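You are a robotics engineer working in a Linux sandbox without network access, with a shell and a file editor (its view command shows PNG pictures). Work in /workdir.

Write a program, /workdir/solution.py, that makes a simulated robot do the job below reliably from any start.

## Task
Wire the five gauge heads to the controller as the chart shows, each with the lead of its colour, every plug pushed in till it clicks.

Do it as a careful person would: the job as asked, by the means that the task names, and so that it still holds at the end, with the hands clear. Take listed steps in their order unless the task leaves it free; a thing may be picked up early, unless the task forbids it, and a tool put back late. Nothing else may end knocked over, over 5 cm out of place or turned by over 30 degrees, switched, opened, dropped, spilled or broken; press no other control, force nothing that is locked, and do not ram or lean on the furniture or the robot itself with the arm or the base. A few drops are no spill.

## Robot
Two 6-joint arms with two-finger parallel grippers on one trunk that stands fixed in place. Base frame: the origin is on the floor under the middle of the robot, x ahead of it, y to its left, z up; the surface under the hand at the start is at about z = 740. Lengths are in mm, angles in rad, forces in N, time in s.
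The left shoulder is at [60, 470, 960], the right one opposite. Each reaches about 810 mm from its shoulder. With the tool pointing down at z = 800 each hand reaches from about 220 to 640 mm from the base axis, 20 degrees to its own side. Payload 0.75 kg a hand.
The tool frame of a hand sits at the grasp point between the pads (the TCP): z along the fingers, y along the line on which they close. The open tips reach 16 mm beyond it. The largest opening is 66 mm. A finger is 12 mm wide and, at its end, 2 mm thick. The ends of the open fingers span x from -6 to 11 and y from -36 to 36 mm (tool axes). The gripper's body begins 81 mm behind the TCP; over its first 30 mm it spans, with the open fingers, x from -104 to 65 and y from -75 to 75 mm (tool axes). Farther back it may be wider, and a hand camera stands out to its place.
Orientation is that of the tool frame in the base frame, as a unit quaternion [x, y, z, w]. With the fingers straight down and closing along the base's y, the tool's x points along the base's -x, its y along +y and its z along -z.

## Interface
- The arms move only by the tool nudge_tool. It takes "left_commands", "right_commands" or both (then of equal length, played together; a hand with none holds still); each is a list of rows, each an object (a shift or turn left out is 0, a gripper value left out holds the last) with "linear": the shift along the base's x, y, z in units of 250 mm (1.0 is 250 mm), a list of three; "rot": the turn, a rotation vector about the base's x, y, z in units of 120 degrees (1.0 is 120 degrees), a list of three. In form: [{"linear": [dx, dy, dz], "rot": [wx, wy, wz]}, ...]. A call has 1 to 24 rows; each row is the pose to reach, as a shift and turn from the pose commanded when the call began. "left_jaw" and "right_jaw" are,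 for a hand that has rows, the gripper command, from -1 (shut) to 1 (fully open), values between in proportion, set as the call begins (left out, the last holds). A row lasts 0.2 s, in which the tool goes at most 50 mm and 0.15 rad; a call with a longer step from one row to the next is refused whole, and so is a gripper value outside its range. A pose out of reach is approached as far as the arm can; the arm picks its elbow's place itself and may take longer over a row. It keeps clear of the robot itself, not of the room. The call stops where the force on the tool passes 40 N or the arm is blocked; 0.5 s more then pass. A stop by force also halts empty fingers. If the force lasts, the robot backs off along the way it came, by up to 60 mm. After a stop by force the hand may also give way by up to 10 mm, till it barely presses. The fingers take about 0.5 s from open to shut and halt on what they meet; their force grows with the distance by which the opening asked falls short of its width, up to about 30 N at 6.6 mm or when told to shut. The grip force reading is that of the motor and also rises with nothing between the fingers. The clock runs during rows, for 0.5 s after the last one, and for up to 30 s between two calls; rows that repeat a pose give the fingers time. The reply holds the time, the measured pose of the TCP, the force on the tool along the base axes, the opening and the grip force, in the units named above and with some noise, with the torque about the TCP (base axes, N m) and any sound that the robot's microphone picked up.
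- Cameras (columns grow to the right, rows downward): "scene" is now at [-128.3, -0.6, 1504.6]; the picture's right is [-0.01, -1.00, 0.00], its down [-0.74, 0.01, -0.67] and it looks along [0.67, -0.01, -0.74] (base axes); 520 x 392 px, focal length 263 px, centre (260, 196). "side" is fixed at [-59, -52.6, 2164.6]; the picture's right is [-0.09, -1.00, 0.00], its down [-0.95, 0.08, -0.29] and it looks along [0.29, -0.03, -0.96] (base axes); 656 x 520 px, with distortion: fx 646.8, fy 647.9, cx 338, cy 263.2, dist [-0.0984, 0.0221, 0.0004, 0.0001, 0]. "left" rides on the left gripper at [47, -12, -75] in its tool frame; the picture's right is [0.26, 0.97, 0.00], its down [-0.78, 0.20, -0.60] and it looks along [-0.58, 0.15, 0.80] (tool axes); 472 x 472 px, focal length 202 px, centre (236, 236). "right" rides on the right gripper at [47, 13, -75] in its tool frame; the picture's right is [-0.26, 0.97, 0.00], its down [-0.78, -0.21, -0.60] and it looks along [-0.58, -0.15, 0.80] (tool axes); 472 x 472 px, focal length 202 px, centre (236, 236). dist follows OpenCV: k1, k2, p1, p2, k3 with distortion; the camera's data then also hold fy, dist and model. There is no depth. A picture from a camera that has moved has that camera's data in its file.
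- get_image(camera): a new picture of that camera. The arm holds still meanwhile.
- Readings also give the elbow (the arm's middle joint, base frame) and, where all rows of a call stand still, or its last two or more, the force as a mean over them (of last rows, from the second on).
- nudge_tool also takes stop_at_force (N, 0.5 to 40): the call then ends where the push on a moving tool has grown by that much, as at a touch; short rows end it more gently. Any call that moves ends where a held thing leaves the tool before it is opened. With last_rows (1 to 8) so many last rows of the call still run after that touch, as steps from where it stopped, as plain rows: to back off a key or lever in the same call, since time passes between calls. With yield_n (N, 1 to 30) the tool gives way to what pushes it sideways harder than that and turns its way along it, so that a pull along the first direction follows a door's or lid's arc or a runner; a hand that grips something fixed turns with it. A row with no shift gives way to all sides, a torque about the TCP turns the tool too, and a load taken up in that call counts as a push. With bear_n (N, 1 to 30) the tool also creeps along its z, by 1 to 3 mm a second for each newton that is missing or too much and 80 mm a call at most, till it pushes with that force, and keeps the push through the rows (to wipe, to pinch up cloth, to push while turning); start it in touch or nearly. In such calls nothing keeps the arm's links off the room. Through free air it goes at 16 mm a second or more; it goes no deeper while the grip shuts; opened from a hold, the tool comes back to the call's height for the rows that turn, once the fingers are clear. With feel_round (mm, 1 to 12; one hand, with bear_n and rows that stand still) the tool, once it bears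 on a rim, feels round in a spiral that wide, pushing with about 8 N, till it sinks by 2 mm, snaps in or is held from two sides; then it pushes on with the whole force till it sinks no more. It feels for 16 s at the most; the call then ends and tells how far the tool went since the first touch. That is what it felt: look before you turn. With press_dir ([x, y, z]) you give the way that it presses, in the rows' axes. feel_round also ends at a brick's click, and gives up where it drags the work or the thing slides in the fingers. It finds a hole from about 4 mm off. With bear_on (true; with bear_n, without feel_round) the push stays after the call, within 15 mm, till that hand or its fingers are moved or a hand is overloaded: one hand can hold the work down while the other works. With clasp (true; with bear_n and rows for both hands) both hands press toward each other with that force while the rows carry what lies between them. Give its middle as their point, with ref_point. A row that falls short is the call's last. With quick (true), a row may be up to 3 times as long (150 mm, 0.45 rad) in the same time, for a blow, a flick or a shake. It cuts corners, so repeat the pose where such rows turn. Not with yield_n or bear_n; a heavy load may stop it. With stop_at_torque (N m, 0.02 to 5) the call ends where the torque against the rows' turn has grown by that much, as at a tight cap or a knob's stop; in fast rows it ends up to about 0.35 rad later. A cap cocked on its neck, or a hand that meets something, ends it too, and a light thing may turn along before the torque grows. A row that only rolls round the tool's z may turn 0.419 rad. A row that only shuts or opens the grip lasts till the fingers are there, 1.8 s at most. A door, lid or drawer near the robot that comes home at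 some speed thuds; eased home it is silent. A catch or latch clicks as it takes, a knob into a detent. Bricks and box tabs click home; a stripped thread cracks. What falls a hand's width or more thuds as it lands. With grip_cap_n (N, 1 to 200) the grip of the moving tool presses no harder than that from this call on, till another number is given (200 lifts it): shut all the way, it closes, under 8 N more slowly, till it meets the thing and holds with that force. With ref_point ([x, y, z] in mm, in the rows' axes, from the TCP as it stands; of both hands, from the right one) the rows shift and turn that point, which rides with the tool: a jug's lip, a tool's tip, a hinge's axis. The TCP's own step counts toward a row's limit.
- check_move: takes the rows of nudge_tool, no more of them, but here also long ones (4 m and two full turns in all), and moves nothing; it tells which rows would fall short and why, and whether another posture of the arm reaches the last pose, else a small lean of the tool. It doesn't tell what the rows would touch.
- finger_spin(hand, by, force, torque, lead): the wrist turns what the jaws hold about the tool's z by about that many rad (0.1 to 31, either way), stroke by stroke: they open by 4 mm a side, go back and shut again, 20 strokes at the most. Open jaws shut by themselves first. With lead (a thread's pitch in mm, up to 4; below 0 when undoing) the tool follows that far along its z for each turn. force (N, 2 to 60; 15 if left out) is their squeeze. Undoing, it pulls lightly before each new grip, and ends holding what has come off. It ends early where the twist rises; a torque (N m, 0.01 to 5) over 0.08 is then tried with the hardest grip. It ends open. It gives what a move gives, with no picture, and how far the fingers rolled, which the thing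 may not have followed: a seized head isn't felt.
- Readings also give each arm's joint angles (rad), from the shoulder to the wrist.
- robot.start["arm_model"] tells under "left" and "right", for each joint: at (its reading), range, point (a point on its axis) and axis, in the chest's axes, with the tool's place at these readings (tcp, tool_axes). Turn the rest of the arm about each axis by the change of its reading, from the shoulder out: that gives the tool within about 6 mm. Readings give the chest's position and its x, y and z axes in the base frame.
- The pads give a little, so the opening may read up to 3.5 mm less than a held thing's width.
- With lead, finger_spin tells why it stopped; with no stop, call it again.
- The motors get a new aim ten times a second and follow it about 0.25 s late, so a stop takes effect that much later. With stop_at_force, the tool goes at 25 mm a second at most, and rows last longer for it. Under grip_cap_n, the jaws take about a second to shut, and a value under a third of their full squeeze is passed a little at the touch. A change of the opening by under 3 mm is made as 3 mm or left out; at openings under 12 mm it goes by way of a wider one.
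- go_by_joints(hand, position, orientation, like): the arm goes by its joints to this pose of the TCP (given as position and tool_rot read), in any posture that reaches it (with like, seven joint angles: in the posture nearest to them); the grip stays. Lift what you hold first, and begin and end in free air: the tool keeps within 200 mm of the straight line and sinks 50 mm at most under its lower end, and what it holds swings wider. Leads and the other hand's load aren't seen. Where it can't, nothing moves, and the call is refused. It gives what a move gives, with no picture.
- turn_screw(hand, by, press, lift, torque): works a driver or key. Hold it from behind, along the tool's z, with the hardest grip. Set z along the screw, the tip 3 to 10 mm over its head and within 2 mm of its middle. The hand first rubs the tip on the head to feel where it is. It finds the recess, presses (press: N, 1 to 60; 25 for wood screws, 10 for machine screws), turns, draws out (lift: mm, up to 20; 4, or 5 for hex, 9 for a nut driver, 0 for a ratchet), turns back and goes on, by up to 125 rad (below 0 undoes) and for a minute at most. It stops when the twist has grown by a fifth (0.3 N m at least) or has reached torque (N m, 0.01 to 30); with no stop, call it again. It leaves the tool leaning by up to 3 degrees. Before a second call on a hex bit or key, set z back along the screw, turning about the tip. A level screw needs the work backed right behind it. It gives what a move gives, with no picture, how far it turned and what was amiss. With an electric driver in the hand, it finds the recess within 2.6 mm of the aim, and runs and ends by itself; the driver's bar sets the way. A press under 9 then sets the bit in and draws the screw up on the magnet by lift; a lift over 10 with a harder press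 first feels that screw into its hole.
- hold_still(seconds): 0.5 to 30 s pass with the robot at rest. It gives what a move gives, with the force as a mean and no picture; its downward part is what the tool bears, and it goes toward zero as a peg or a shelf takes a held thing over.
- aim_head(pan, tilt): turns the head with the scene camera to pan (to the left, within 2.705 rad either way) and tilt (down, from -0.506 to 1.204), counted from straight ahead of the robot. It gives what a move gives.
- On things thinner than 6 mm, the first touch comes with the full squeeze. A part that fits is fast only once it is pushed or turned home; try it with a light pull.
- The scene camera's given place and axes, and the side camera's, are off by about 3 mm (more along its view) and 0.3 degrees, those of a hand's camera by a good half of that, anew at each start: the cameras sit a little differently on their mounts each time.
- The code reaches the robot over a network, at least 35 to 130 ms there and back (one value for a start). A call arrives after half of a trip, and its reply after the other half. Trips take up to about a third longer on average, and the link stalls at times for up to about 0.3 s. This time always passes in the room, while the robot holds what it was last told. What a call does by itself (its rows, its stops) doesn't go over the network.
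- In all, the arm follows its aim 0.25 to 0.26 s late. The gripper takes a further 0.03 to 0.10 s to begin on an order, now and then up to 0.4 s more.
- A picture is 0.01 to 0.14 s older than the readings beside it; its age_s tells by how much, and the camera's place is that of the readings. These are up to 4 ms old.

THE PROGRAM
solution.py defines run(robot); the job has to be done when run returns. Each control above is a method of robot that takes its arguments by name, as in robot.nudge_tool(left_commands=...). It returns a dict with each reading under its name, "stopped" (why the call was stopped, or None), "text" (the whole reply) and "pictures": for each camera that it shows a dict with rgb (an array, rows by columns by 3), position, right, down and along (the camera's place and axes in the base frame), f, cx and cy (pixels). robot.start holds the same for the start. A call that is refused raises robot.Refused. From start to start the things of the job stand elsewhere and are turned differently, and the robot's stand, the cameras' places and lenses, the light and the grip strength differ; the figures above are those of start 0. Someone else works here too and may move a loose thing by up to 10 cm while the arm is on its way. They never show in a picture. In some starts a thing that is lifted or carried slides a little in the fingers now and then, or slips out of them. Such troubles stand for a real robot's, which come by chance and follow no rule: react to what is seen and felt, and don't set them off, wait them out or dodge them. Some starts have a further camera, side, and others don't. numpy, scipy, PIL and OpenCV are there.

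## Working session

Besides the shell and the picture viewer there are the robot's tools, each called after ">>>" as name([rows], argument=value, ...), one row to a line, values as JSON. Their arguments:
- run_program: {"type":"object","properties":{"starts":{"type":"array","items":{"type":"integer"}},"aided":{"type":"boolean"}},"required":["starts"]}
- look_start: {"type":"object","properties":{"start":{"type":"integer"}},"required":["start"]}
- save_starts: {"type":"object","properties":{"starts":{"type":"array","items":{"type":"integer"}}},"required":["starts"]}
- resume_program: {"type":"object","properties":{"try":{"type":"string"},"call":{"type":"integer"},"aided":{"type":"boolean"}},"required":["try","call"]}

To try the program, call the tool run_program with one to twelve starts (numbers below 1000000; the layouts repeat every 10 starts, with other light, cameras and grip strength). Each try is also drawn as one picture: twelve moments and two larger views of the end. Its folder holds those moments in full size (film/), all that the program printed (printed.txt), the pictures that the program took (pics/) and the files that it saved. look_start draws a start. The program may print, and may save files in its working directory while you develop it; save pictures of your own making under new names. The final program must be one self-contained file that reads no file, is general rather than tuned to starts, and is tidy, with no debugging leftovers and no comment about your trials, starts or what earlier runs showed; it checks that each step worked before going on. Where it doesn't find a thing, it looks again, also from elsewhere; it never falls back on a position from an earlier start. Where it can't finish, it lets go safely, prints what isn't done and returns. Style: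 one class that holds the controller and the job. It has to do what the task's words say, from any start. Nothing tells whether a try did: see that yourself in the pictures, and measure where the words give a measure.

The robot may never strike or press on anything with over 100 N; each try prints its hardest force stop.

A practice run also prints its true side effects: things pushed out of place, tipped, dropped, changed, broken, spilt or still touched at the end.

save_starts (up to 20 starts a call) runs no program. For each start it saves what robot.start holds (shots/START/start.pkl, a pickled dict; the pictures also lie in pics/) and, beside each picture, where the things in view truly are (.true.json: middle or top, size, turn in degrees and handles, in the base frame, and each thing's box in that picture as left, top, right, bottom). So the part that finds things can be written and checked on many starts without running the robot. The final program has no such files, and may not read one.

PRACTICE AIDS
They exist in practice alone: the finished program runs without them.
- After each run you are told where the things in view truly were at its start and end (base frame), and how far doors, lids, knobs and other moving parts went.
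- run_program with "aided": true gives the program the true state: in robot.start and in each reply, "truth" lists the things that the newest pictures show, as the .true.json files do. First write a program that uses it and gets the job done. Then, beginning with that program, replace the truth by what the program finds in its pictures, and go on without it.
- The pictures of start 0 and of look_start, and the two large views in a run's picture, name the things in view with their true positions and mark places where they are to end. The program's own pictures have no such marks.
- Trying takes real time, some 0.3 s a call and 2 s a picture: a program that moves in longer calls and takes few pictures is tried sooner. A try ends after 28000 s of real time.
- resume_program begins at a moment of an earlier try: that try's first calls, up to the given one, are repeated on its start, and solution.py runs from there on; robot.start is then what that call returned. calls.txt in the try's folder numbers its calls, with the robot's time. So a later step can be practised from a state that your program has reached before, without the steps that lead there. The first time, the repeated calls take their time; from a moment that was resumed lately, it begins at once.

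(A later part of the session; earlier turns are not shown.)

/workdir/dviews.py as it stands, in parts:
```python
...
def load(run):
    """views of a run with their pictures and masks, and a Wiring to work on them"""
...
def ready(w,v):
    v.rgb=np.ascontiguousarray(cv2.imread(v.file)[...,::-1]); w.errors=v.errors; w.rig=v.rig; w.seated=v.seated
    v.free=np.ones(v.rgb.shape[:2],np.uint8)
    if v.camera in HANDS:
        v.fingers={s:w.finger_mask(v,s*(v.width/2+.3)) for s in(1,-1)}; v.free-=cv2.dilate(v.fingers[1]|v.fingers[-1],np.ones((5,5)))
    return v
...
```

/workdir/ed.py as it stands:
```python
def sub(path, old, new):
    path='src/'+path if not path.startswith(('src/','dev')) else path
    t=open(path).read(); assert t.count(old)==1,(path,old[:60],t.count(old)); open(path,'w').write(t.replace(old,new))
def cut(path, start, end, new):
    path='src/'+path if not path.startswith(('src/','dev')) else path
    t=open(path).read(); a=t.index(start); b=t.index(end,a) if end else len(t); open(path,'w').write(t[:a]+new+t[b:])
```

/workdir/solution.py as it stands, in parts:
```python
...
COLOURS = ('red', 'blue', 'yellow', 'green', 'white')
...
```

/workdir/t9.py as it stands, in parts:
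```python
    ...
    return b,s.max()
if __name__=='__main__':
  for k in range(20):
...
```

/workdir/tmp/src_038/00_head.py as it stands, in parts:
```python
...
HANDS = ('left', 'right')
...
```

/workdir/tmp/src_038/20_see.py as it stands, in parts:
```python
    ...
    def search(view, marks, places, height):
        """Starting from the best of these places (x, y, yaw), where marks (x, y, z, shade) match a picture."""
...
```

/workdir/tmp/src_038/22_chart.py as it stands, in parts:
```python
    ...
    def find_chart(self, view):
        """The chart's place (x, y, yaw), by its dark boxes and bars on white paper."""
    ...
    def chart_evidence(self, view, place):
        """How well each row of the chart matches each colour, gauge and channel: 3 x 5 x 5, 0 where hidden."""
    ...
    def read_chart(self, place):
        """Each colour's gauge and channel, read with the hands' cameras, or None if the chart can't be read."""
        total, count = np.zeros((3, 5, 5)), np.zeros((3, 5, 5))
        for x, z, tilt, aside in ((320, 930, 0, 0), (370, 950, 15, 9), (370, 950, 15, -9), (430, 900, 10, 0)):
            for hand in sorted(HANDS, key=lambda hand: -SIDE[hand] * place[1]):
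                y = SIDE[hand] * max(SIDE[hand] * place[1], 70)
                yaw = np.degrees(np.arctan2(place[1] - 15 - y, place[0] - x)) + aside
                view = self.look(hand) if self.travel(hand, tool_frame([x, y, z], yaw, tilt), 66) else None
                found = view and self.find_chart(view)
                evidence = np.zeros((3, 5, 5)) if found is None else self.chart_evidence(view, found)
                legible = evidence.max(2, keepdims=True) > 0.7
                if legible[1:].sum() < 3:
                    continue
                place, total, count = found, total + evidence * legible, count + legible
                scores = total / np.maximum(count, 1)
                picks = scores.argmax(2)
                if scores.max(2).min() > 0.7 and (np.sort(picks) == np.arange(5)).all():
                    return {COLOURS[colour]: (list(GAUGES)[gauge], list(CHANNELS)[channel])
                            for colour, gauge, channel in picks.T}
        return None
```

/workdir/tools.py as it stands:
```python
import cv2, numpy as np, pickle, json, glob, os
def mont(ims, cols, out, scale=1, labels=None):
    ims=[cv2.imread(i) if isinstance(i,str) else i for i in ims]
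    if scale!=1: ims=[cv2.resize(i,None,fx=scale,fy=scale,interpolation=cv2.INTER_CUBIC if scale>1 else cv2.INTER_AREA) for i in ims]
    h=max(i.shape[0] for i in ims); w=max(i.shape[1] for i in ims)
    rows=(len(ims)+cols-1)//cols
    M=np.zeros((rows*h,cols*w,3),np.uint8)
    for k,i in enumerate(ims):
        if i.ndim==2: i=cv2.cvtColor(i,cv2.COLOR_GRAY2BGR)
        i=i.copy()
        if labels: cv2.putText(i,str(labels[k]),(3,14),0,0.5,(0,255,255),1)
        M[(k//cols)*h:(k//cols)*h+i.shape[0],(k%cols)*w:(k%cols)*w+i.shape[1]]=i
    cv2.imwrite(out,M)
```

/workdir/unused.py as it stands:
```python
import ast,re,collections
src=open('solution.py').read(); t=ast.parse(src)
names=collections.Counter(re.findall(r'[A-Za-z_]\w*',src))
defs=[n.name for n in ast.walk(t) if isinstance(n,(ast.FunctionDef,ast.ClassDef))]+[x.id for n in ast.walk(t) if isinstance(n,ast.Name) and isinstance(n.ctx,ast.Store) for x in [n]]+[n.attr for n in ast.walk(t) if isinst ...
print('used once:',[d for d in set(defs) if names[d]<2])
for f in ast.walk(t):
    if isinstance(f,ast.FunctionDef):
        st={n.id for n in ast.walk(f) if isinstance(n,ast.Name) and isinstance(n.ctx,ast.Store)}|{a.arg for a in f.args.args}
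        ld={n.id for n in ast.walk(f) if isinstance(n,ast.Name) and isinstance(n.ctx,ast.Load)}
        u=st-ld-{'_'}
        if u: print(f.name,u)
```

```bash
cd /workdir && cat vw.py; grep -n "def search" -A32 src/20_see.py; python vw.py 039_start36238 3 1 47 59 63 67 71 75
```

```text
import sys
from dviews import *
# vw.py RUN cols scale n... : whole pictures (hand pictures turned upright; scene cropped)
w,V=load(sys.argv[1]); cols=int(sys.argv[2]); sc=float(sys.argv[3]); sel=sys.argv[4:]; ims=[];lab=[]
for v in V:
    if str(v.n) in sel or ('scene' in sel and v.camera=='scene'):
        im=cv2.imread(v.file)
        im=cv2.resize(im[150:308,90:420],None,fx=2,fy=2,interpolation=cv2.INTER_CUBIC) if v.camera=='scene' else im[::-1,::-1].copy()
        ims.append(im); lab.append(f'{v.n} {v.camera[0]}')
mont(ims,cols,'tmp/a.png',sc,lab)
42:    def search(view, marks, places, height):
43-        """Starting from the best of these places (x, y, yaw), where marks (x, y, z, shade) match a picture."""
44-        x, y, z, shade = np.array(marks).T
45-        light = np.sqrt(view.rgb.min(2).astype(np.float32))
46-        for size in (3, 1, 0):
47-            scores = []
48-            for part in np.array_split(places, len(places) // 5000 + 1):
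49-                cos, sin = np.cos(part[:, 2:]), np.sin(part[:, 2:])
50-                pixels = project(view, np.stack([part[:, :1] + cos * x - sin * y, part[:, 1:2] + sin * x + cos * y,
51-                                                 height + z + 0 * cos], -1))
52-                free = sample(view.free, pixels)
53-                count = free.sum(1, keepdims=True) + 1e-6
54-                seen, wanted = (free * (values - (values * free).sum(1, keepdims=True) / count)
55-                                for values in (sample(light, pixels), shade))
56-                scores.append((seen * wanted).sum(1) / (np.linalg.norm(seen, axis=1) + 1e-6))
57-            scores = np.concatenate(scores) / np.linalg.norm(shade - shade.mean())
58-            best = places[scores.argmax()]
59-            places = best + size * grid(*[np.arange(-4, 5)] * 3) * [1, 1, 0.004]
60-        return best if scores.max() > 0.5 else None
61-
62-    def find_rig(self, view):
63-        """The rig's place (x, y, yaw) from the head's picture, by its five white gauge heads."""
64-        marks = [(x, y, 40, .1) for x in (10, 40, 70) for y in range(-100, 101, 20)]
65-        for y in GAUGES.values():
66-            marks += [(x, y + d, 30, 1) for x in (5, 15, 30, 45, 54) for d in (-17, 17)]
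67-            marks += [(x, y + d, 30, 1) for x in (5, 54) for d in (-8, 0, 8)]
68-            marks += [(0, y + d, z, .8) for z in (-15, 0, 15) for d in (-17, 17)]
69-            marks += [(x, y + d, z, 0) for x, z in ((0, -35), (0, -48), (-25, -55)) for d in (-17, -8, 0, 8, 17)]
70-            marks += [(72, y + d, 30, 0) for d in (-17, 17)]
71-            marks += [(x, y + d, 30, 0) for x in (5, 17, 30, 42, 54) for d in (-35, 35)]
72-        places = grid(np.arange(420, 660, 12.), np.arange(-300, 300, 10.), np.radians(np.arange(-16, 17, 4.)))
73-        return self.search(view, marks, places, TABLE + SOCKET_HEIGHT)
74-
```

View /workdir/tmp/a.png

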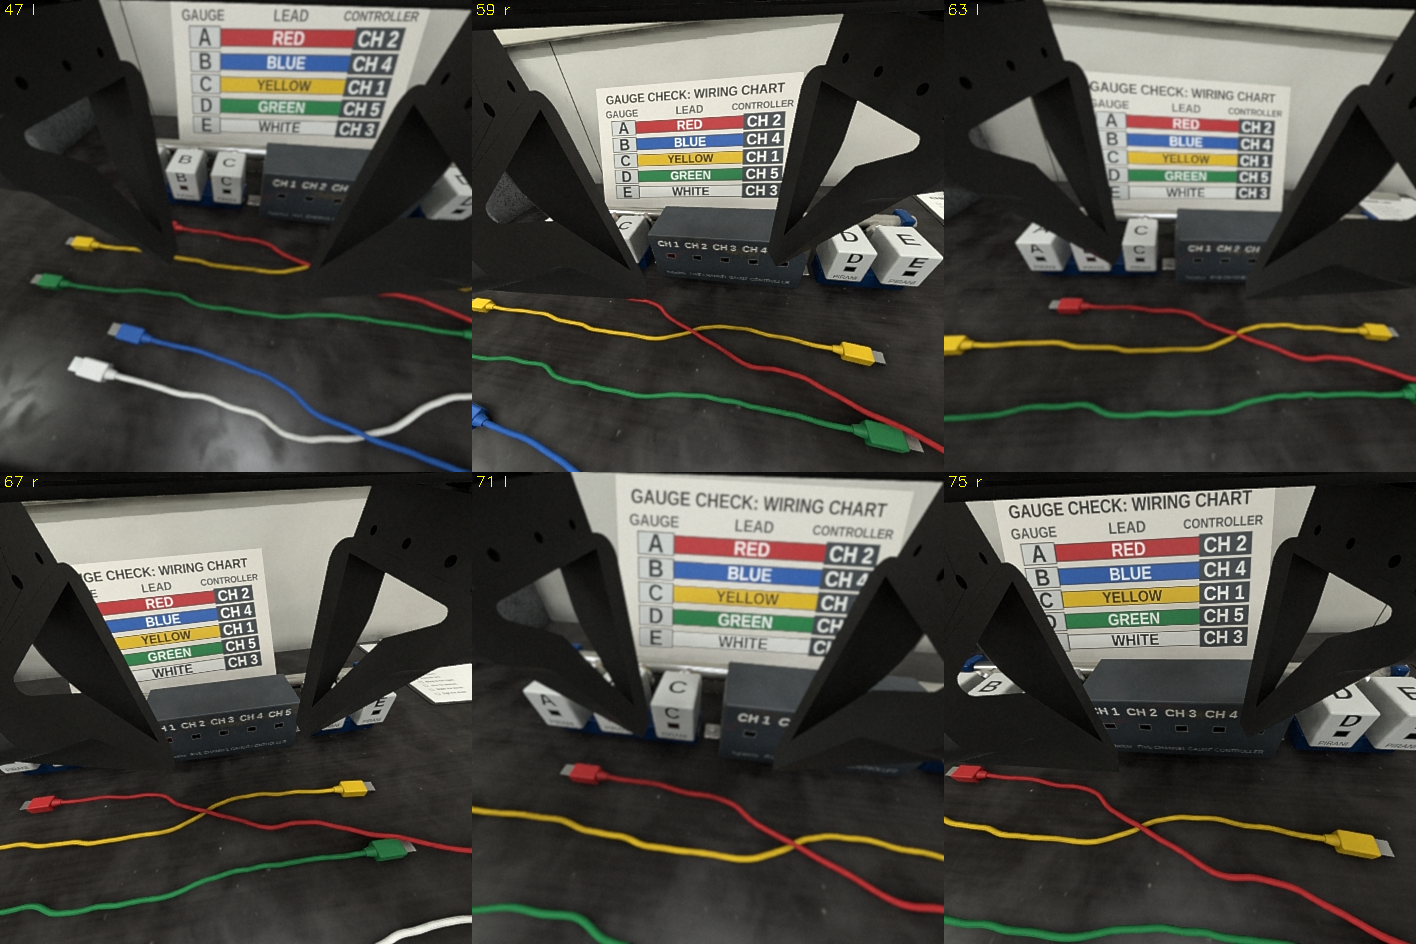

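```bash
cd /workdir && cat dviews.py | head -40; cat > tmp/chs.py <<'E'
import glob,re,collections,numpy as np
H=collections.Counter(); bad=[]; sc=[]
for f in sorted(glob.glob('runs/0[23]*/log.txt')):
    L=[l for l in open(f) if 'chart view' in l or 'CHART' in l]
    if not L: continue
    P=[np.array(re.search(r'(?:left|right) \[([^]]*)\]',l).group(1).split(),float) for l in L if 'chart view' in l]
    C=[l for l in L if 'CHART' in l]
    if not C or not P: continue
    s=np.array(re.search(r'CHART \[([^]]*)\]',C[0]).group(1).split(),float)
    H[len(P)]+=1; m=np.median(P,0)
    sc.append(np.r_[int(f.split('start')[1].split('/')[0])%10,s[:2],m[:2]-s[:2]] if len(s)>1 else np.zeros(5))
    for p in P:
        if np.hypot(*(p-np.r_[s,0][:3])[:2])>35: bad.append((f.split('/')[1],p,s))
print(sorted(H.items())); print(*bad,sep='\n')
sc=np.array(sc)
for k in range(10):
    a=sc[sc[:,0]==k]
    if len(a): print(k,len(a),a[:,1:3].min(0),a[:,1:3].max(0),a[:,3:].min(0),a[:,3:].max(0))
E
python tmp/chs.py
```

```text
from tools import *
from core import *
import core
def load(run):
    """views of a run with their pictures and masks, and a Wiring to work on them"""
    D=pickle.load(open(f'runs/{run}/dump.pkl','rb'))
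    class R: pass
    r=R(); r.start=pickle.load(open('shots/0/start.pkl','rb')); w=Wiring(r); w.arms=D['arms']; w.errors=D['errors']; w.rig=D['rig']
    FS=[f for f in sorted(glob.glob(f'runs/{run}/pics/*.png'),key=lambda f:int(os.path.basename(f).split('_')[0])) if '/000_' not in f]
    FS=FS[-len(D['views']):] if len(FS)>=len(D['views']) else FS
    for v,f in zip(D['views'],FS): v.file=f; v.run=run
    return w,[v for v in D['views'] if hasattr(v,'file')]
def ready(w,v):
    v.rgb=np.ascontiguousarray(cv2.imread(v.file)[...,::-1]); w.errors=v.errors; w.rig=v.rig; w.seated=v.seated
    v.free=np.ones(v.rgb.shape[:2],np.uint8)
    if v.camera in HANDS:
        v.fingers={s:w.finger_mask(v,s*(v.width/2+.3)) for s in(1,-1)}; v.free-=cv2.dilate(v.fingers[1]|v.fingers[-1],np.ones((5,5)))
    return v
def tplugs(v,col=None):
    return [(t['name'].split()[0],frame(np.array(t['centre'],float),turn('z',t['yaw']+90))@frame([-2.6,0,0]),t) for t in v.truth or [] if 'plug' in t['name'] and (col is None or t['name'].startswith(col))]
[(1, 2), (2, 49), (3, 5), (4, 6), (5, 1), (16, 1)]
('024_start131', array([6.98e+02, 1.56e+02, 4.00e-02]), array([7.06e+02, 3.90e+01, 2.00e-02]))
('036_start26181', array([ 8.16e+02,  4.60e+01, -2.00e-02]), array([6.97e+02, 4.20e+01, 1.00e-02]))
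('039_start36238', array([8.2e+02, 6.6e+01, 6.0e-02]), array([7.17e+02, 3.60e+01, 7.00e-02]))
('039_start36238', array([8.21e+02, 6.60e+01, 6.00e-02]), array([7.17e+02, 3.60e+01, 7.00e-02]))
0 9 [715. -46.] [732. -36.] [-2. -9.] [26.5  8. ]
1 5 [697.  29.] [707.  42.] [  4.  -11.5] [18.5 -1.5]
2 3 [702. -86.] [720. -76.] [3. 3.] [17.   5.5]
3 8 [728. -70.] [747. -58.] [  7.5 -13.5] [26.5  1. ]
4 3 [721. -24.] [729. -19.] [9.5 4.5] [17.5 12. ]
5 3 [720.  79.] [736.  86.] [-0.5  4.5] [21.5  6. ]
6 3 [718.  49.] [730.  53.] [ 3. -1.] [17.5  7. ]
7 5 [ 730. -128.] [ 741. -120.] [-4.5  5. ] [2.  9.5]
8 21 [706.  33.] [731.  45.] [-11.5  -2.5] [21.5 10. ]
9 4 [720.  95.] [743. 106.] [-1.5 -6. ] [22.5  8. ]
```

```bash
cd /workdir && awk -F'[][ ]' '($2>=432 && $2<=486) || ($2>=708 && $2<=731)' runs/039_start53348/log.txt | grep -v -e option -e survey -e place | cut -c1-260
```

```text
[438 t572 r1048] PLAN red CH2 (343,-216,-84 r0) right direct tilt 35 lean 0 along 4 high 0 flip 0 open 28 cost 0.0
[442 t581 r1054] close True q0.99 [ 342.1 -217.4  747.8] [-83.8   2.7  -0.1] truth [(array([ 340.7, -221.4,  747. ]), -84.0, 89, [740.0, 755.0])]
[447 t586 r1065] grip right 0 -> 15.0 at [ 342.8 -212.   758.8] F [-3.5, -5.0, 6.4]
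[450 t589 r1072] held q0.97 tip [ 4.3  0.3 -1.3] tilt 37.1 yaxis [-0.03  1.    0.01] w 15.0
[455 t596 r1091] rig right n 9 jump [ 0.01 -0.1  -0.14] [-0.01  0.01  0.02] misfit 0.5 loc-glob [-0.01  0.04  0.11]
[455 t596 r1091] held q0.96 tip [ 4.3  0.2 -1.4] tilt 35.4 yaxis [-0.02  1.   -0.02] w 15.0
[458 t598 r1097] rig right n 8 jump [-0.06  0.34 -0.11] [-0.05  0.01 -0.01] misfit 1.0 loc-glob [ 0.05 -0.22  0.08]
[458 t598 r1097] held q0.97 tip [ 4.4  0.1 -1.5] tilt 35.3 yaxis [-0.02  1.   -0.01] w 15.0
[475 t613 r1130] STOP stopped (right hand): the force on the tool passed its limit at 40 N (the readings are fro [array([380., 409., 984.]), array([494., -16., 807.])]
[477 t614 r1133] CLICKED [0.  0.5] -8.2 -5.5 | -1.9(-0.1,-0.1) -0.8(0.5,0.4) -0.5(0.6,0.4) 0.8(0.1,0.1) 1.1(0.1,0.2) 3.5 4.5 5.1 5.5 6.1 8.6!S 8.9 8.9
[478 t616 r1135] grip right 27 -> 26.9 at [494.  -16.6 806.8] F [-5.8, -8.1, -0.2]
[480 t619 r1138] SEATED 6 CH1 C CH5 D A CH2
[710 t881 r1586] INSPECT red CH2 1.3 q0.92 [(array([498.4, -18. , 795. ]), 0.0, 90, [788.0, 802.0])]
[716 t890 r1593] grip right 0 -> 15.0 at [492.2 -16.7 806.9] F [4.7, 7.0, -3.1]
[724 t897 r1604] MISSED [0. 0.] | 9.3 9.1 9.1 9.2 9.4 9.3 9.6 9.6
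[725 t898 r1605] grip right 27 -> 26.9 at [492.4 -16.2 808. ] F [5.4, 8.5, -1.2]
[729 t902 r1610] INSPECT red CH2 0.7 q0.95 [(array([498.4, -18. , 796. ]), 0.0, 88, [788.0, 804.0])]
```

```bash
cd /workdir && python - <<'E'
from dviews import *
w,V=load('039_start53348'); ims=[];lab=[]
for v in V:
    if v.n in (458,707,710,729,733):
        ims.append(cv2.imread(v.file)[::-1,::-1][170:340,120:350].copy()); lab.append(str(v.n))
mont(ims,3,'tmp/a.png',2.2,lab)
E
```

```text
(no output)
```

View /workdir/tmp/a.png

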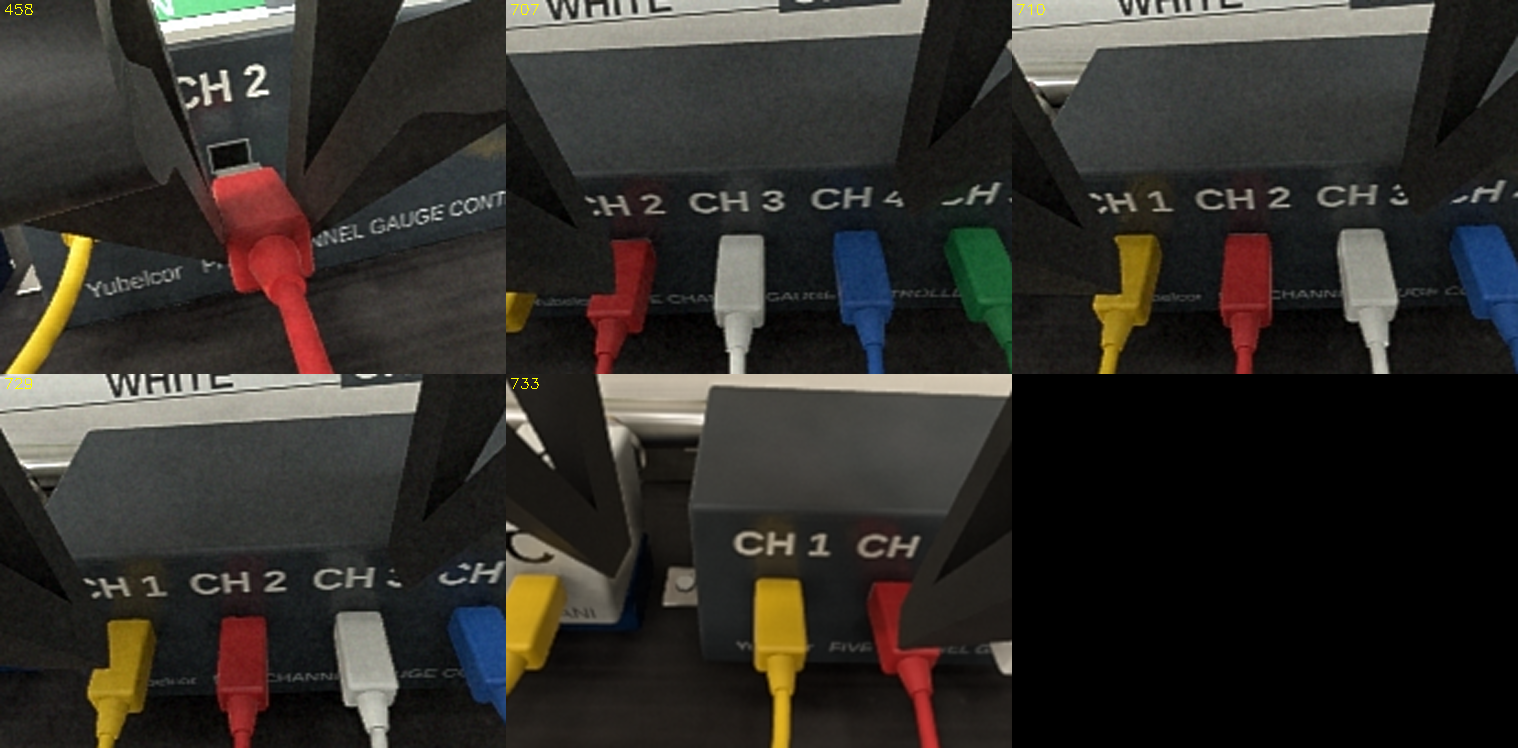

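```bash
cd /workdir && cat > t56.py <<'E'
from dviews import *
import re,sys
from multiprocessing import Pool
TRUE=np.array([[0,1,2,3,4],[0,1,2,3,4],[1,3,0,4,2]])
def one(run):
    L=open(f'runs/{run}/log.txt').read().split('\n')
    a=[int(l[1:].split()[0]) for l in L if re.search(r'\] RIG True',l)]; b=[int(l[1:].split()[0]) for l in L if '] CHART' in l]
    if not a or not b: return run,[]
    try: w,V=load(run)
    except Exception as e: return run,[]
    out=[]
    for v in V:
        if v.camera in HANDS and any(x<v.n<=y for x,y in zip(a,b)):
            ready(w,v); p=w.find_chart(v)
            e=np.zeros((3,5,5)) if p is None else w.chart_evidence(v,p)
            out.append((v.n,v.camera,p,e))
    return run,out
if __name__=='__main__':
    runs=[f.split('/')[1] for f in sorted(glob.glob('runs/03[2-9]*/dump.pkl'))]+['024_start131']
    R=Pool(6).map(one,runs); pickle.dump(R,open('tmp/charts.pkl','wb'))
    n=c=0
    for run,out in R:
        s=''
        for k,cam,p,e in out:
            read=np.where(e.max(2)>.7,e.argmax(2),-1); bad=((read>=0)&(read!=TRUE)).sum(); n+=1; c+=(read>=0).sum()
            s+=f" {cam[0]}{'-' if p is None else ''.join(str(x) for x in (read>=0).sum(1))}{'!%d'%bad if bad else ''}"
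        print(run[4:].replace('start',''),s,end=' |')
    print('\n',n,c)
E
time python t56.py
```

```text
10175  l552 r545 |11176  l- r525 l540 r550 |12177  r515 l- r552 |13178  l552 r525 |14179  l551 r555 |15183  r535 l554 |16180  r515 l555 |5170  r515 l553 |6171  l551 r525 |7172  r505 l554 |8173  r525 l555 |9174  r515 l413 r512!1 l550 |13178  |13178  |21188  l- r525 l550 |22198  l552 r525 |23180  r515 l554 |24190  r515 l- r552 |25193  r525 l553 |26181  l430!7 r525 l550 r550 |27187  r- l- r553 l540 r505 |28189  l551 r555 |29186  l552 r525 |30182  r515 l553 |31184  r515 l553 |32185  l552 r- l540 r550 l505 |33208  l552 r525 |34218  l- r525 l540 r550 |35228  l551 r- l550 r550 l505 |36238  l552 r- l550 r550 l505 |37248  l552 r525 |38203  r525 l- r553 |39213  r525 l553 |40223  r515 l554 |41200  r505 l553 |42210  r525 l554 |43201  l551 r- l550 r550 l505 |44207  r505 l555 |36238  l430!7 r- l- r550 l505 r505 l540 r505 l430!7 r- l- r550 l505 r505 l540 r505 l552 r- l550 r550 l505 |45258  l552 r525 |46268  l552 r525 |47278  l552 r525 |48288  l551 r525 |49298  l552 r525 |50318  l551 r535 |51328  l552 r525 |52338  l- r525 l550 |53348  l552 r535 |131  l- r545 l100 r550 |
 143 1392
real	0m48.362s
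user	1m19.578s
sys	0m5.983s
```

```bash
cd /workdir && cat > tmp/e.py <<'E'
from ed import *
sub('src/22_chart.py','''        total, count = np.zeros((3, 5, 5)), np.zeros((3, 5, 5))
''','''        picks = np.full((3, 5), -1)
''')
cut('src/22_chart.py','''                legible = evidence.max(2, keepdims=True) > 0.7''','''                    return {COLOURS[colour]''','''                legible, read = evidence.max(2) > 0.7, evidence.argmax(2)
                if legible[1:].sum() < 3:
                    continue
                # What was read before counts only as long as no later picture contradicts it.
                if (legible & (picks >= 0) & (read != picks)).any():
                    picks[:] = -1
                place, picks = found, np.where(legible, read, picks)
                if (np.sort(picks) == np.arange(5)).all():
''')
E
PYTHONPATH=. python tmp/e.py && sed -n '/def read_chart/,$p' src/22_chart.py && python build.py && cat > t57.py <<'E'
import pickle,numpy as np,collections
from core import *
R=pickle.load(open('tmp/charts.pkl','rb'))
WANT={'red':('A','CH2'),'blue':('B','CH4'),'yellow':('C','CH1'),'green':('D','CH5'),'white':('E','CH3')}
class Replay(Wiring):
    def __init__(s,out): s.out=list(out); s.used=0
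    def travel(s,*a,**k): return bool(s.out)
    def look(s,h): s.used+=1; s.cur=s.out.pop(0); return SimpleNamespace(n=1)
    def find_chart(s,v): return s.cur[2]
    def chart_evidence(s,v,p): return s.cur[3]
def res(out):
    w=Replay(out); r=w.read_chart(np.array([717,36.])); return ('right' if r==WANT else 'unread' if r is None else 'WRONG'),w.used
print(collections.Counter(res(o) for run,o in R if o), [(run,res(o)) for run,o in R if o and (res(o)[0]!='right' or '039_start36238' in run)])
# random orders of eight views, with the misplaced and misread views mixed in often
T=np.array([[0,1,2,3,4],[0,1,2,3,4],[1,3,0,4,2]]); A=[x for _,o in R for x in o]
B=[x for x in A if ((x[3].max(2)>.7)&(x[3].argmax(2)!=T)).any()]; g=np.random.default_rng(0)
print(len(B),collections.Counter(res([(B if g.random()<.15 else A)[g.integers(len(B))] if 0 else (B[g.integers(len(B))] if g.random()<.15 else A[g.integers(len(A))]) for _ in range(8)])[0] for _ in range(20000)))
E
python t57.py; awk 'length>120' solution.py; python unused.py
```

```text
    def read_chart(self, place):
        """Each colour's gauge and channel, read with the hands' cameras, or None if the chart can't be read."""
        picks = np.full((3, 5), -1)
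        for x, z, tilt, aside in ((320, 930, 0, 0), (370, 950, 15, 9), (370, 950, 15, -9), (430, 900, 10, 0)):
            for hand in sorted(HANDS, key=lambda hand: -SIDE[hand] * place[1]):
                y = SIDE[hand] * max(SIDE[hand] * place[1], 70)
                yaw = np.degrees(np.arctan2(place[1] - 15 - y, place[0] - x)) + aside
                view = self.look(hand) if self.travel(hand, tool_frame([x, y, z], yaw, tilt), 66) else None
                found = view and self.find_chart(view)
                evidence = np.zeros((3, 5, 5)) if found is None else self.chart_evidence(view, found)
                legible, read = evidence.max(2) > 0.7, evidence.argmax(2)
                if legible[1:].sum() < 3:
                    continue
                # What was read before counts only as long as no later picture contradicts it.
                if (legible & (picks >= 0) & (read != picks)).any():
                    picks[:] = -1
                place, picks = found, np.where(legible, read, picks)
                if (np.sort(picks) == np.arange(5)).all():
                    return {COLOURS[colour]: (list(GAUGES)[gauge], list(CHANNELS)[channel])
                            for colour, gauge, channel in picks.T}
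        return None
Counter({('right', 2): 31, ('right', 3): 6, ('right', 5): 6, ('right', 4): 3, ('unread', 4): 1}) [('032_start9174', ('unread', 4)), ('039_start36238', ('right', 5))]
4 Counter({'right': 17329, 'unread': 2671})
used once: ['__init__']
swing {'self'}
lookout {'self'}
```

```bash
cd /workdir && awk -F'[][ ]' '($2>=463 && $2<=682)' runs/039_start50318/log.txt | grep -v -e option -e survey -e place -e 'rig right' | cut -c1-210 | head -60
```

```text
[463 t603 r1079] PLAN red CH2 (277,-216,-114 r0) right direct tilt 21 lean 0 along 4 high 0 flip 0 open 23 cost 4.3
[467 t612 r1089] close True q0.89 [ 275.7 -214.3  747.1] [-114.7   -0.2    0.1] truth [(array([ 274.1, -217.6,  747. ]), 245.0, 90, [740.0, 754.0])]
[471 t616 r1100] grip right 0 -> 15.1 at [ 275.6 -211.9  759.9] F [10.3, 12.4, -2.4]
[474 t619 r1111] held q0.83 tip [ 4.2  0.5 -1.8] tilt 19.8 yaxis [0.02 1.   0.01] w 15.1
[478 t625 r1132] rig NOT seen right
[478 t625 r1132] held q0.98 tip [ 5.1  0.2 -2.4] tilt 21.7 yaxis [ 0.01  1.   -0.01] w 14.9
[481 t627 r1138] rig NOT seen right
[481 t627 r1138] held q1.00 tip [ 5.1  0.2 -2.4] tilt 21.5 yaxis [ 0.01  1.   -0.01] w 14.9
[494 t638 r1177] STOP stopped (right hand): the force on the tool passed its limit at 40 N (the readings are fro [array([373., 412., 982.]), array([495., -15., 808.])]
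[495 t640 r1181] STOP stopped (right hand): the force on the tool passed its limit at 40 N (the readings are fro [array([373., 412., 982.]), array([496., -15., 808.])]
[496 t641 r1184] STOP stopped (right hand): the force on the tool passed its limit at 40 N (the readings are fro [array([373., 412., 982.]), array([496., -15., 808.])]
[497 t642 r1187] MISSED [0.  0.5] -7.8 -5.8 | -1.8(-0.6,-0.3) -0.6(-0.1,0.3) -0.3(-0.1,0.3) 1.5 2.1 4.4 5.4S 5.8S 5.8S 5.8
[502 t646 r1203] rig NOT seen right
[502 t646 r1203] held q0.98 tip [ 5.1  0.2 -2.5] tilt 21.2 yaxis [ 0.    1.   -0.01] w 14.9
[505 t649 r1212] rig NOT seen right
[505 t649 r1212] held q1.00 tip [ 5.2  0.2 -2.6] tilt 21.5 yaxis [ 0.    1.   -0.01] w 14.9
[519 t660 r1248] STOP stopped (right hand): the force on the tool passed its limit at 40 N (the readings are fro [array([373., 411., 982.]), array([495., -15., 807.])]
[522 t663 r1256] STOP stopped (right hand): the force on the tool passed its limit at 40 N (the readings are fro [array([373., 411., 982.]), array([496., -15., 807.])]
[524 t665 r1260] STOP stopped (right hand): the force on the tool passed its limit at 40 N (the readings are fro [array([373., 411., 982.]), array([497., -15., 807.])]
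[525 t666 r1262] MISSED [0.  0.5] -5.2 -5.1 | -1.4(-0.9,-0.7) -0.4(-0.1,0.1) -0.2(0.0,-0.0) 0.6(-0.4,0.1) 1.1(-0.4,-0.2) 3.8 4.9S 5.8 5.8 6.2S 6.2 6.7S 6.1
[529 t670 r1277] rig NOT seen right
[529 t670 r1277] held q0.99 tip [ 5.2  0.2 -2.7] tilt 20.2 yaxis [-0.    1.   -0.01] w 14.9
[532 t672 r1287] rig NOT seen right
[532 t672 r1287] held q0.99 tip [ 5.5  0.2 -3. ] tilt 21.4 yaxis [-0.01  1.   -0.  ] w 14.9
[547 t685 r1323] STOP stopped (right hand): the force on the tool passed its limit at 40 N (the readings are fro [array([373., 412., 982.]), array([495., -16., 807.])]
[548 t686 r1326] STOP stopped (right hand): the force on the tool passed its limit at 40 N (the readings are fro [array([373., 412., 982.]), array([495., -16., 807.])]
[549 t687 r1329] STOP stopped (right hand): the force on the tool passed its limit at 40 N (the readings are fro [array([373., 412., 982.]), array([496., -15., 807.])]
[550 t688 r1331] MISSED [0.  1.8] -4.2(0.7,2.1) -3.8(-0.1,2.1) | -2.1(0.5,1.2) -2.0(0.5,1.3) 0.2(-0.9,0.7) 0.6(-0.8,0.7) 1.8 4.3 4.7S 5.1S 5.4S 5.3
[554 t692 r1345] held q0.99 tip [ 5.6  0.  -2.6] tilt 22.3 yaxis [-0.  1. -0.] w 14.9
[557 t694 r1353] rig NOT seen right
[557 t694 r1353] held q0.99 tip [ 5.4  0.  -2.5] tilt 21.8 yaxis [-0.    1.   -0.01] w 14.9
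[567 t703 r1382] STOP stopped (right hand): the force on the tool passed its limit at 40 N (the readings are fro [array([372., 412., 982.]), array([487., -12., 807.])]
[568 t704 r1383] MISSED [1.3 0.5] -5.9 -5.0 | -3.1(2.6,0.4) -3.1(3.0,0.1) -3.2(3.4,-0.3)S -3.3(3.0,-0.4)
[572 t708 r1396] held q0.99 tip [ 5.3  0.  -2.4] tilt 21.4 yaxis [-0.    1.   -0.01] w 14.9
[575 t710 r1404] rig NOT seen right
[575 t710 r1404] held q1.00 tip [ 5.4 -0.  -2.6] tilt 21.6 yaxis [-0.    1.   -0.01] w 14.9
[588 t721 r1436] STOP stopped (right hand): the force on the tool passed its limit at 40 N (the readings are fro [array([372., 412., 982.]), array([495., -15., 807.])]
[589 t722 r1439] STOP stopped (right hand): the force on the tool passed its limit at 40 N (the readings are fro [array([372., 412., 982.]), array([495., -15., 808.])]
[591 t724 r1444] STOP stopped (right hand): the force on the tool passed its limit at 40 N (the readings are fro [array([372., 412., 982.]), array([496., -15., 808.])]
[592 t725 r1447] MISSED [-1.3  0.5] -8.6 -5.3 | -2.0(-0.9,0.9) -0.7(-0.2,0.4) -0.5(-0.1,0.4) 0.3(-0.1,0.3) 1.5 4.0 4.7S 4.8S 4.8 6.0S 5.8
[596 t729 r1461] held q0.99 tip [ 5.2  0.  -2.4] tilt 21.3 yaxis [-0.    1.   -0.01] w 14.9
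[599 t732 r1469] rig NOT seen right
[599 t732 r1469] held q0.99 tip [ 5.4 -0.  -2.5] tilt 21.8 yaxis [-0.    1.   -0.01] w 14.9
[612 t743 r1499] STOP stopped (right hand): the force on the tool passed its limit at 40 N (the readings are fro [array([372., 412., 982.]), array([494., -16., 807.])]
[613 t744 r1501] STOP stopped (right hand): the force on the tool passed its limit at 40 N (the readings are fro [array([372., 412., 982.]), array([495., -15., 807.])]
[614 t745 r1504] STOP stopped (right hand): the force on the tool passed its limit at 40 N (the readings are fro [array([372., 412., 982.]), array([495., -15., 807.])]
[615 t746 r1505] MISSED [ 0. -1.] -7.8 -6.0 | -2.4(-0.8,-1.1) -0.6(0.4,-0.0) -0.2(0.4,-0.1) 0.8(0.3,-0.3) 1.3(0.4,-0.2) 4.0 4.4S 4.6S 4.7S 4.6
[621 t757 r1539] grip right 30 -> 30.0 at [ 340.5 -179.   761.2] F [3.2, 5.0, 0.3]
[621 t757 r1539] LAID red [ 340. -180.  747.] [-90.   0.   0.]
[626 t764 r1553] PLAN red CH2 (374,-169,-68 r0) right direct tilt 35 lean 0 along 4 high 0 flip 0 open 28 cost 0.0
[630 t771 r1560] close True q1.00 [ 372.8 -167.5  749.4] [-67.6   9.7   0.4] truth [(array([ 372. , -170.6,  749. ]), -68.0, 80, [738.0, 761.0])]
[631 t772 r1562] PLAN red CH2 (373,-168,-68 r0) right direct tilt 28 lean 0 along 4 high 0 flip 0 open 28 cost 0.4
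[635 t776 r1566] close True q0.99 [ 372.8 -167.6  749.4] [-67.5   9.6   0.7] truth [(array([ 372. , -170.6,  749. ]), -68.0, 80, [738.0, 761.0])]
[639 t782 r1573] grip right 0 -> 14.9 at [ 372.2 -164.1  759.5] F [-5.9, -7.8, 5.5]
[642 t785 r1578] held q0.94 tip [ 2.7  0.8 -2. ] tilt 35.6 yaxis [-0.02  1.   -0.02] w 14.9
[646 t790 r1589] held q0.92 tip [ 5.4  0.1 -3.3] tilt 37.1 yaxis [-0.02  1.   -0.01] w 14.9
[652 t795 r1600] held q0.84 tip [ 4.9  0.1 -3. ] tilt 36.7 yaxis [-0.02  1.   -0.03] w 14.9
[667 t808 r1625] STOP stopped (right hand): the force on the tool passed its limit at 40 N (the readings are fro [array([372., 412., 982.]), array([491., -15., 805.])]
[669 t810 r1628] STOP stopped (right hand): the force on the tool passed its limit at 40 N (the readings are fro [array([372., 412., 982.]), array([492., -15., 805.])]
[673 t813 r1633] CLICKED [0.  0.5] -7.9 -5.8 | -1.9(0.5,0.4) -0.5(0.1,-0.2) -0.1(0.3,-0.2) 0.4(-0.1,-0.3) 2.1 4.2 5.3 5.7 5.6S 5.9 6.5S 6.6 10.3! 10.7 10.6
```

```bash
cd /workdir && cat > tmp/e.py <<'E'
from ed import *
sub('src/22_chart.py','''                # What was read before counts only as long as no later picture contradicts it.
                if (legible & (picks >= 0) & (read != picks)).any():
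''','''                # A picture that contradicts the earlier ones in several places makes them void.
                if (legible & (picks >= 0) & (read != picks)).sum() > 1:
''')
E
PYTHONPATH=. python tmp/e.py && python build.py && python t57.py
cat > tmp/pr.py <<'E'
import glob,re,collections,numpy as np
S={'A':310,'B':240,'C':170,'CH1':84,'CH2':42,'CH3':0,'CH4':-42,'CH5':-84,'D':-170,'E':-240}
RY={0:-110,7:-110,3:-160,6:-10,9:40}
T=collections.defaultdict(list)
for f in sorted(glob.glob('runs/03[2-9]*/log.txt')):
    ry=RY.get(int(f.split('start')[1].split('/')[0])%10,-60); first=False
    for l in open(f):
        m=re.search(r'PLAN \w+ (\w+) .* (left|right) ',l)
        if m: name,hand=m.groups(); first=True
        m=re.search(r'held .*tilt ([-0-9.]+)',l)
        if m: tilt=float(m.group(1))
        if 'INSPECT' in l: first=False
        if first and('CLICKED' in l or 'MISSED' in l):
            y=abs(S[name]+ry); tr=l.split('|')[1]; first=False
            deep=max(float(x) for x in re.findall(r'(?:^| )(-?\d+\.\d)',tr))>3.5
            T[(y if y<62 else 100 if y<150 else 200 if y<290 else 300,int(round(tilt/7))*7)].append(('CLICKED' in l,tr.count('S'),deep,f.split('/')[1] ))
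for k in sorted(T):
    a=T[k]; print(k,'n',len(a),'miss deep',sum(not x[0] and x[2] for x in a),'miss shallow',sum(not x[0] and not x[2] for x in a),'stops/press %.2f'%np.mean([x[1] for x in a]),[x[3][4:] for x in a if not x[0]])
E
python tmp/pr.py
```

```text
Counter({('right', 2): 31, ('right', 3): 6, ('right', 5): 6, ('right', 4): 4}) [('039_start36238', ('right', 5))]
4 Counter({'right': 17667, 'unread': 2333})
(2, 28) n 2 miss deep 0 miss shallow 0 stops/press 2.00 []
(10, 21) n 4 miss deep 2 miss shallow 0 stops/press 2.50 ['start39213', 'start40223']
(10, 28) n 1 miss deep 0 miss shallow 0 stops/press 1.00 []
(10, 35) n 3 miss deep 0 miss shallow 1 stops/press 0.67 ['start11176']
(18, 21) n 2 miss deep 2 miss shallow 0 stops/press 3.00 ['start21188', 'start50318']
(18, 28) n 2 miss deep 1 miss shallow 0 stops/press 1.50 ['start10175']
(18, 35) n 23 miss deep 1 miss shallow 0 stops/press 1.09 ['start13178']
(18, 42) n 4 miss deep 0 miss shallow 0 stops/press 1.50 []
(24, 28) n 1 miss deep 0 miss shallow 0 stops/press 3.00 []
(24, 35) n 26 miss deep 0 miss shallow 1 stops/press 0.65 ['start31184']
(26, 35) n 8 miss deep 0 miss shallow 0 stops/press 0.00 []
(26, 42) n 1 miss deep 0 miss shallow 0 stops/press 0.00 []
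(32, 35) n 2 miss deep 0 miss shallow 0 stops/press 1.00 []
(40, 35) n 2 miss deep 0 miss shallow 1 stops/press 0.00 ['start28189']
(44, 35) n 2 miss deep 0 miss shallow 0 stops/press 0.00 []
(52, 35) n 2 miss deep 0 miss shallow 0 stops/press 0.00 []
(60, 14) n 1 miss deep 1 miss shallow 0 stops/press 3.00 ['start13178']
(60, 28) n 3 miss deep 0 miss shallow 0 stops/press 0.00 []
(60, 35) n 30 miss deep 1 miss shallow 0 stops/press 0.10 ['start31184']
(60, 42) n 2 miss deep 0 miss shallow 1 stops/press 1.50 ['start26181']
(100, 14) n 1 miss deep 1 miss shallow 0 stops/press 3.00 ['start24190']
(100, 21) n 9 miss deep 2 miss shallow 0 stops/press 0.67 ['start10175', 'start23180']
(100, 28) n 19 miss deep 2 miss shallow 0 stops/press 0.32 ['start34218', 'start47278']
(100, 35) n 109 miss deep 0 miss shallow 6 stops/press 0.01 ['start31184', 'start38203', 'start41200', 'start46268', 'start48288', 'start53348']
(100, 42) n 2 miss deep 0 miss shallow 0 stops/press 0.00 []
(200, 14) n 2 miss deep 0 miss shallow 0 stops/press 0.50 []
(200, 21) n 9 miss deep 0 miss shallow 0 stops/press 0.22 []
(200, 28) n 95 miss deep 3 miss shallow 0 stops/press 0.11 ['start26181', 'start28189', 'start35228']
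(200, 35) n 52 miss deep 0 miss shallow 0 stops/press 0.00 []
(200, 42) n 1 miss deep 0 miss shallow 1 stops/press 0.00 ['start45258']
(300, 21) n 52 miss deep 1 miss shallow 0 stops/press 0.06 ['start29186']
```

```bash
cd /workdir && sed -n '/def aim_at/,/def grip/p' src/10_arm.py; sed -n '/def recover/,/^$/p' src/10_arm.py | head -30
```

```text
    def aim_at(self, hand, aim):
        """Command these joint angles, near the present ones; tell whether the arm went unstopped."""
        arm = self.arms[hand]
        aim = np.clip(aim, arm.limits[:, 0] + 0.005, arm.limits[:, 1] - 0.005)
        pose = self.forward(hand, aim)[0]
        if not self.call('go_by_joints', hand=hand, position=pose[:3, 3].tolist(), like=np.insert(aim, 2, 0).tolist(),
                         orientation=Rotation.from_matrix(pose[:3, :3]).as_quat().tolist()):
            return False
        arm.command, arm.aim = (self.read_tool(hand), arm.joints) if self.reply['stopped'] else (pose, aim)
        return not self.reply['stopped']

    def recover(self, hand):
        """Command the pose that the arm has, so that it presses on nothing and the command is known."""
        arm = self.arms[hand]
        self.aim_at(hand, arm.joints + arm.lag.mean(0))

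    @staticmethod
    def line(start, end, pace=40., least=1):
        step = gap(start, end)
        count = int(np.ceil(max(np.linalg.norm(step[:3]) / pace, np.linalg.norm(step[3:]) / 0.13, least)))
        return [moved(start, step * k / count) for k in range(1, count + 1)]

    def swing(self, hand, start, end, hop, pace, model):
        """Poses along a straight way of the joints, lifted by hop in the middle."""
        def poses(count):
            return [moved(model(hand, start + (end - start) * share)[0], [0, 0, hop * np.sin(np.pi * share)])
                    for share in np.linspace(0, 1, count + 1)]

        trial = poses(20)
        steps = np.array([gap(*pair) for pair in zip(trial, trial[1:])])
        rows = max(np.linalg.norm(steps[:, :3], axis=1).max() / pace, np.linalg.norm(steps[:, 3:], axis=1).max() / 0.13)
        return poses(int(20 * rows) + 1)[1:]

    def drive(self, hand, joints, opening=None, pace=40., least=1, hop=None):
        """Bring the joints to these readings, allowing for and learning their friction."""
        arm = self.arms[hand]
        before = arm.joints
        need = joints - before
        moving = np.abs(need) > 0.0004
        way = np.where(moving, np.sign(need), arm.way)
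        side = (way > 0).astype(int), np.arange(6)
        aim = np.where(moving, joints + arm.lag[side], arm.aim)
        aim = np.clip(aim, arm.limits[:, 0] + 0.005, arm.limits[:, 1] - 0.005)
        if hop is None:
            path = self.line(arm.command, self.forward(hand, aim)[0], pace, least)
        else:
            path = self.swing(hand, arm.aim, aim, hop, pace, self.forward)
        if not self.send(hand, path, opening):
            return False
        went = (arm.joints - before) * way
        surprise = arm.aim - arm.joints - arm.lag[side]
        gain = np.where(went > 0.001, [.5, .7, .5, .3, .3, .3], [.7, 1, .7, .3, .3, .3]) * moving
        change = np.clip(gain * surprise, -0.02, 0.02)
        arm.lag[side] += change
        arm.lag[1 - side[0], side[1]] += change * [.5, 0, .3, 1, 1, 1]
        arm.way = way
        return True

    def joints_for(self, hand, pose, joints=None):
        """The readings at which the tool truly has this pose, or None if there are none."""
        joints = self.arms[hand].joints if joints is None else joints
        start = self.true_forward(hand, joints)[0]
        for between in self.line(start, pose, 120.)[2:-1:3] + [pose]:
            joints, miss = self.solve_joints(hand, between, joints, self.true_forward)
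        return joints if miss < 1 else None

    def go(self, hand, pose, opening=None, pace=40., within=None):
        """Move the tool straight to a true pose, and correct it till it is within so many mm."""
        for attempt in range(4):
            joints = self.joints_for(hand, pose)
            if joints is None or not self.drive(hand, joints, opening, pace, 1 + (attempt > 0)):
                return False
            if within is None or np.linalg.norm(gap(self.tool(hand), pose)[:3]) < within:
                break
        return True

    def grip(self, hand, opening):
    def recover(self, hand):
        """Command the pose that the arm has, so that it presses on nothing and the command is known."""
        arm = self.arms[hand]
        self.aim_at(hand, arm.joints + arm.lag.mean(0))
```

```bash
cd /workdir && cat > tmp/pr2.py <<'E'
import glob,re,collections,numpy as np
S={'A':310,'B':240,'C':170,'CH1':84,'CH2':42,'CH3':0,'CH4':-42,'CH5':-84,'D':-170,'E':-240}
RY={0:-110,7:-110,3:-160,6:-10,9:40}
for f in sorted(glob.glob('runs/03[2-9]*/log.txt')):
    ry=RY.get(int(f.split('start')[1].split('/')[0])%10,-60); cur=None; ev=''
    for l in list(open(f))+['PLAN x A  left ']:
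        m=re.search(r'PLAN \w+ (\w+) .*(left|right) ',l)
        if m:
            if cur and ev and abs(S[name]+ry)<150 and tilt0<24.5: print(f.split('/')[1][4:].replace('start',''),'y',S[name]+ry,cur,'held %.0f'%tilt0,ev)
            name=m.group(1); cur=l.split('PLAN')[-1].strip().replace('direct','d').replace(' high 0','').replace(' flip 0',''); ev=''
        m=re.search(r'held .*tilt ([-0-9.]+)',l)
        if m: tilt=float(m.group(1))
        if 'CLICKED' in l or 'MISSED' in l:
            if not ev: tilt0=tilt
            ev+='*' if 'CLICKED' in l else 'm'
        if 'LAID' in l and ev: ev+='>'
        if 'INSPECT' in l and ev and len(ev)<8: ev+='i'
E
python tmp/pr2.py
```

```text
10175 y 110 yellow C (305,479,92 r0) left d tilt 35 lean 0 along 4 open 28 cost 0.0 held 24 *
10175 y -144 green CH5 (431,-70,92 r0) right d tilt 35 lean 0 along 4 open 28 cost 0.0 held 23 m*
13178 y -102 blue CH4 (245,-250,-91 r0) right d tilt 28 lean -14 along 4 open 25 cost 4.8 held 22 *
13178 y -60 white CH3 (258,120,93 r0) right d tilt 35 lean 7 along 4 open 25 cost 2.0 held 15 mimi*iiim
21188 y -18 red CH2 (413,-224,-81 r0) right d tilt 28 lean 0 along -3 high 3 open 23 cost 6.0 held 18 mi*iiiii
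23180 y 130 blue B (226,129,93 r0) left d tilt 21 lean 21 along 4 open 25 cost 7.6 held 19 mmmm>
24190 y 130 blue B (226,130,93 r0) left d tilt 21 lean 21 along 4 open 25 cost 7.6 held 15 mmmm*
25193 y 10 yellow C (457,107,86 r0) left d tilt 21 lean -14 along 4 open 25 cost 5.6 held 22 *
32185 y -102 blue CH4 (258,-256,-97 r0) right d tilt 35 lean -7 along 4 open 25 cost 2.0 held 20 *iiiiiii
35228 y -102 blue CH4 (240,-242,-93 r0) right d tilt 21 lean -14 along 4 open 25 cost 5.6 held 21 *
37248 y -102 blue CH4 (243,-244,-92 r0) right d tilt 28 lean -14 along 4 open 25 cost 5.3 held 24 *
38203 y 10 yellow C (458,109,85 r0) left d tilt 21 lean -14 along 4 open 25 cost 5.6 held 21 *
38203 y -118 red CH2 (436,-315,-73 r0) right d tilt 35 lean 0 along 4 open 28 cost 0.0 held 20 *
39213 y 10 yellow C (457,109,86 r0) left d tilt 21 lean -14 along 4 open 25 cost 5.6 held 19 m*
40223 y 10 yellow C (458,108,86 r0) left d tilt 21 lean -14 along 4 open 25 cost 5.6 held 20 m*
41200 y 130 blue B (226,129,93 r0) left d tilt 21 lean 21 along 4 open 25 cost 7.6 held 22 *
50318 y -18 red CH2 (277,-216,-114 r0) right d tilt 21 lean 0 along 4 open 23 cost 4.3 held 22 mmmmmm>
```

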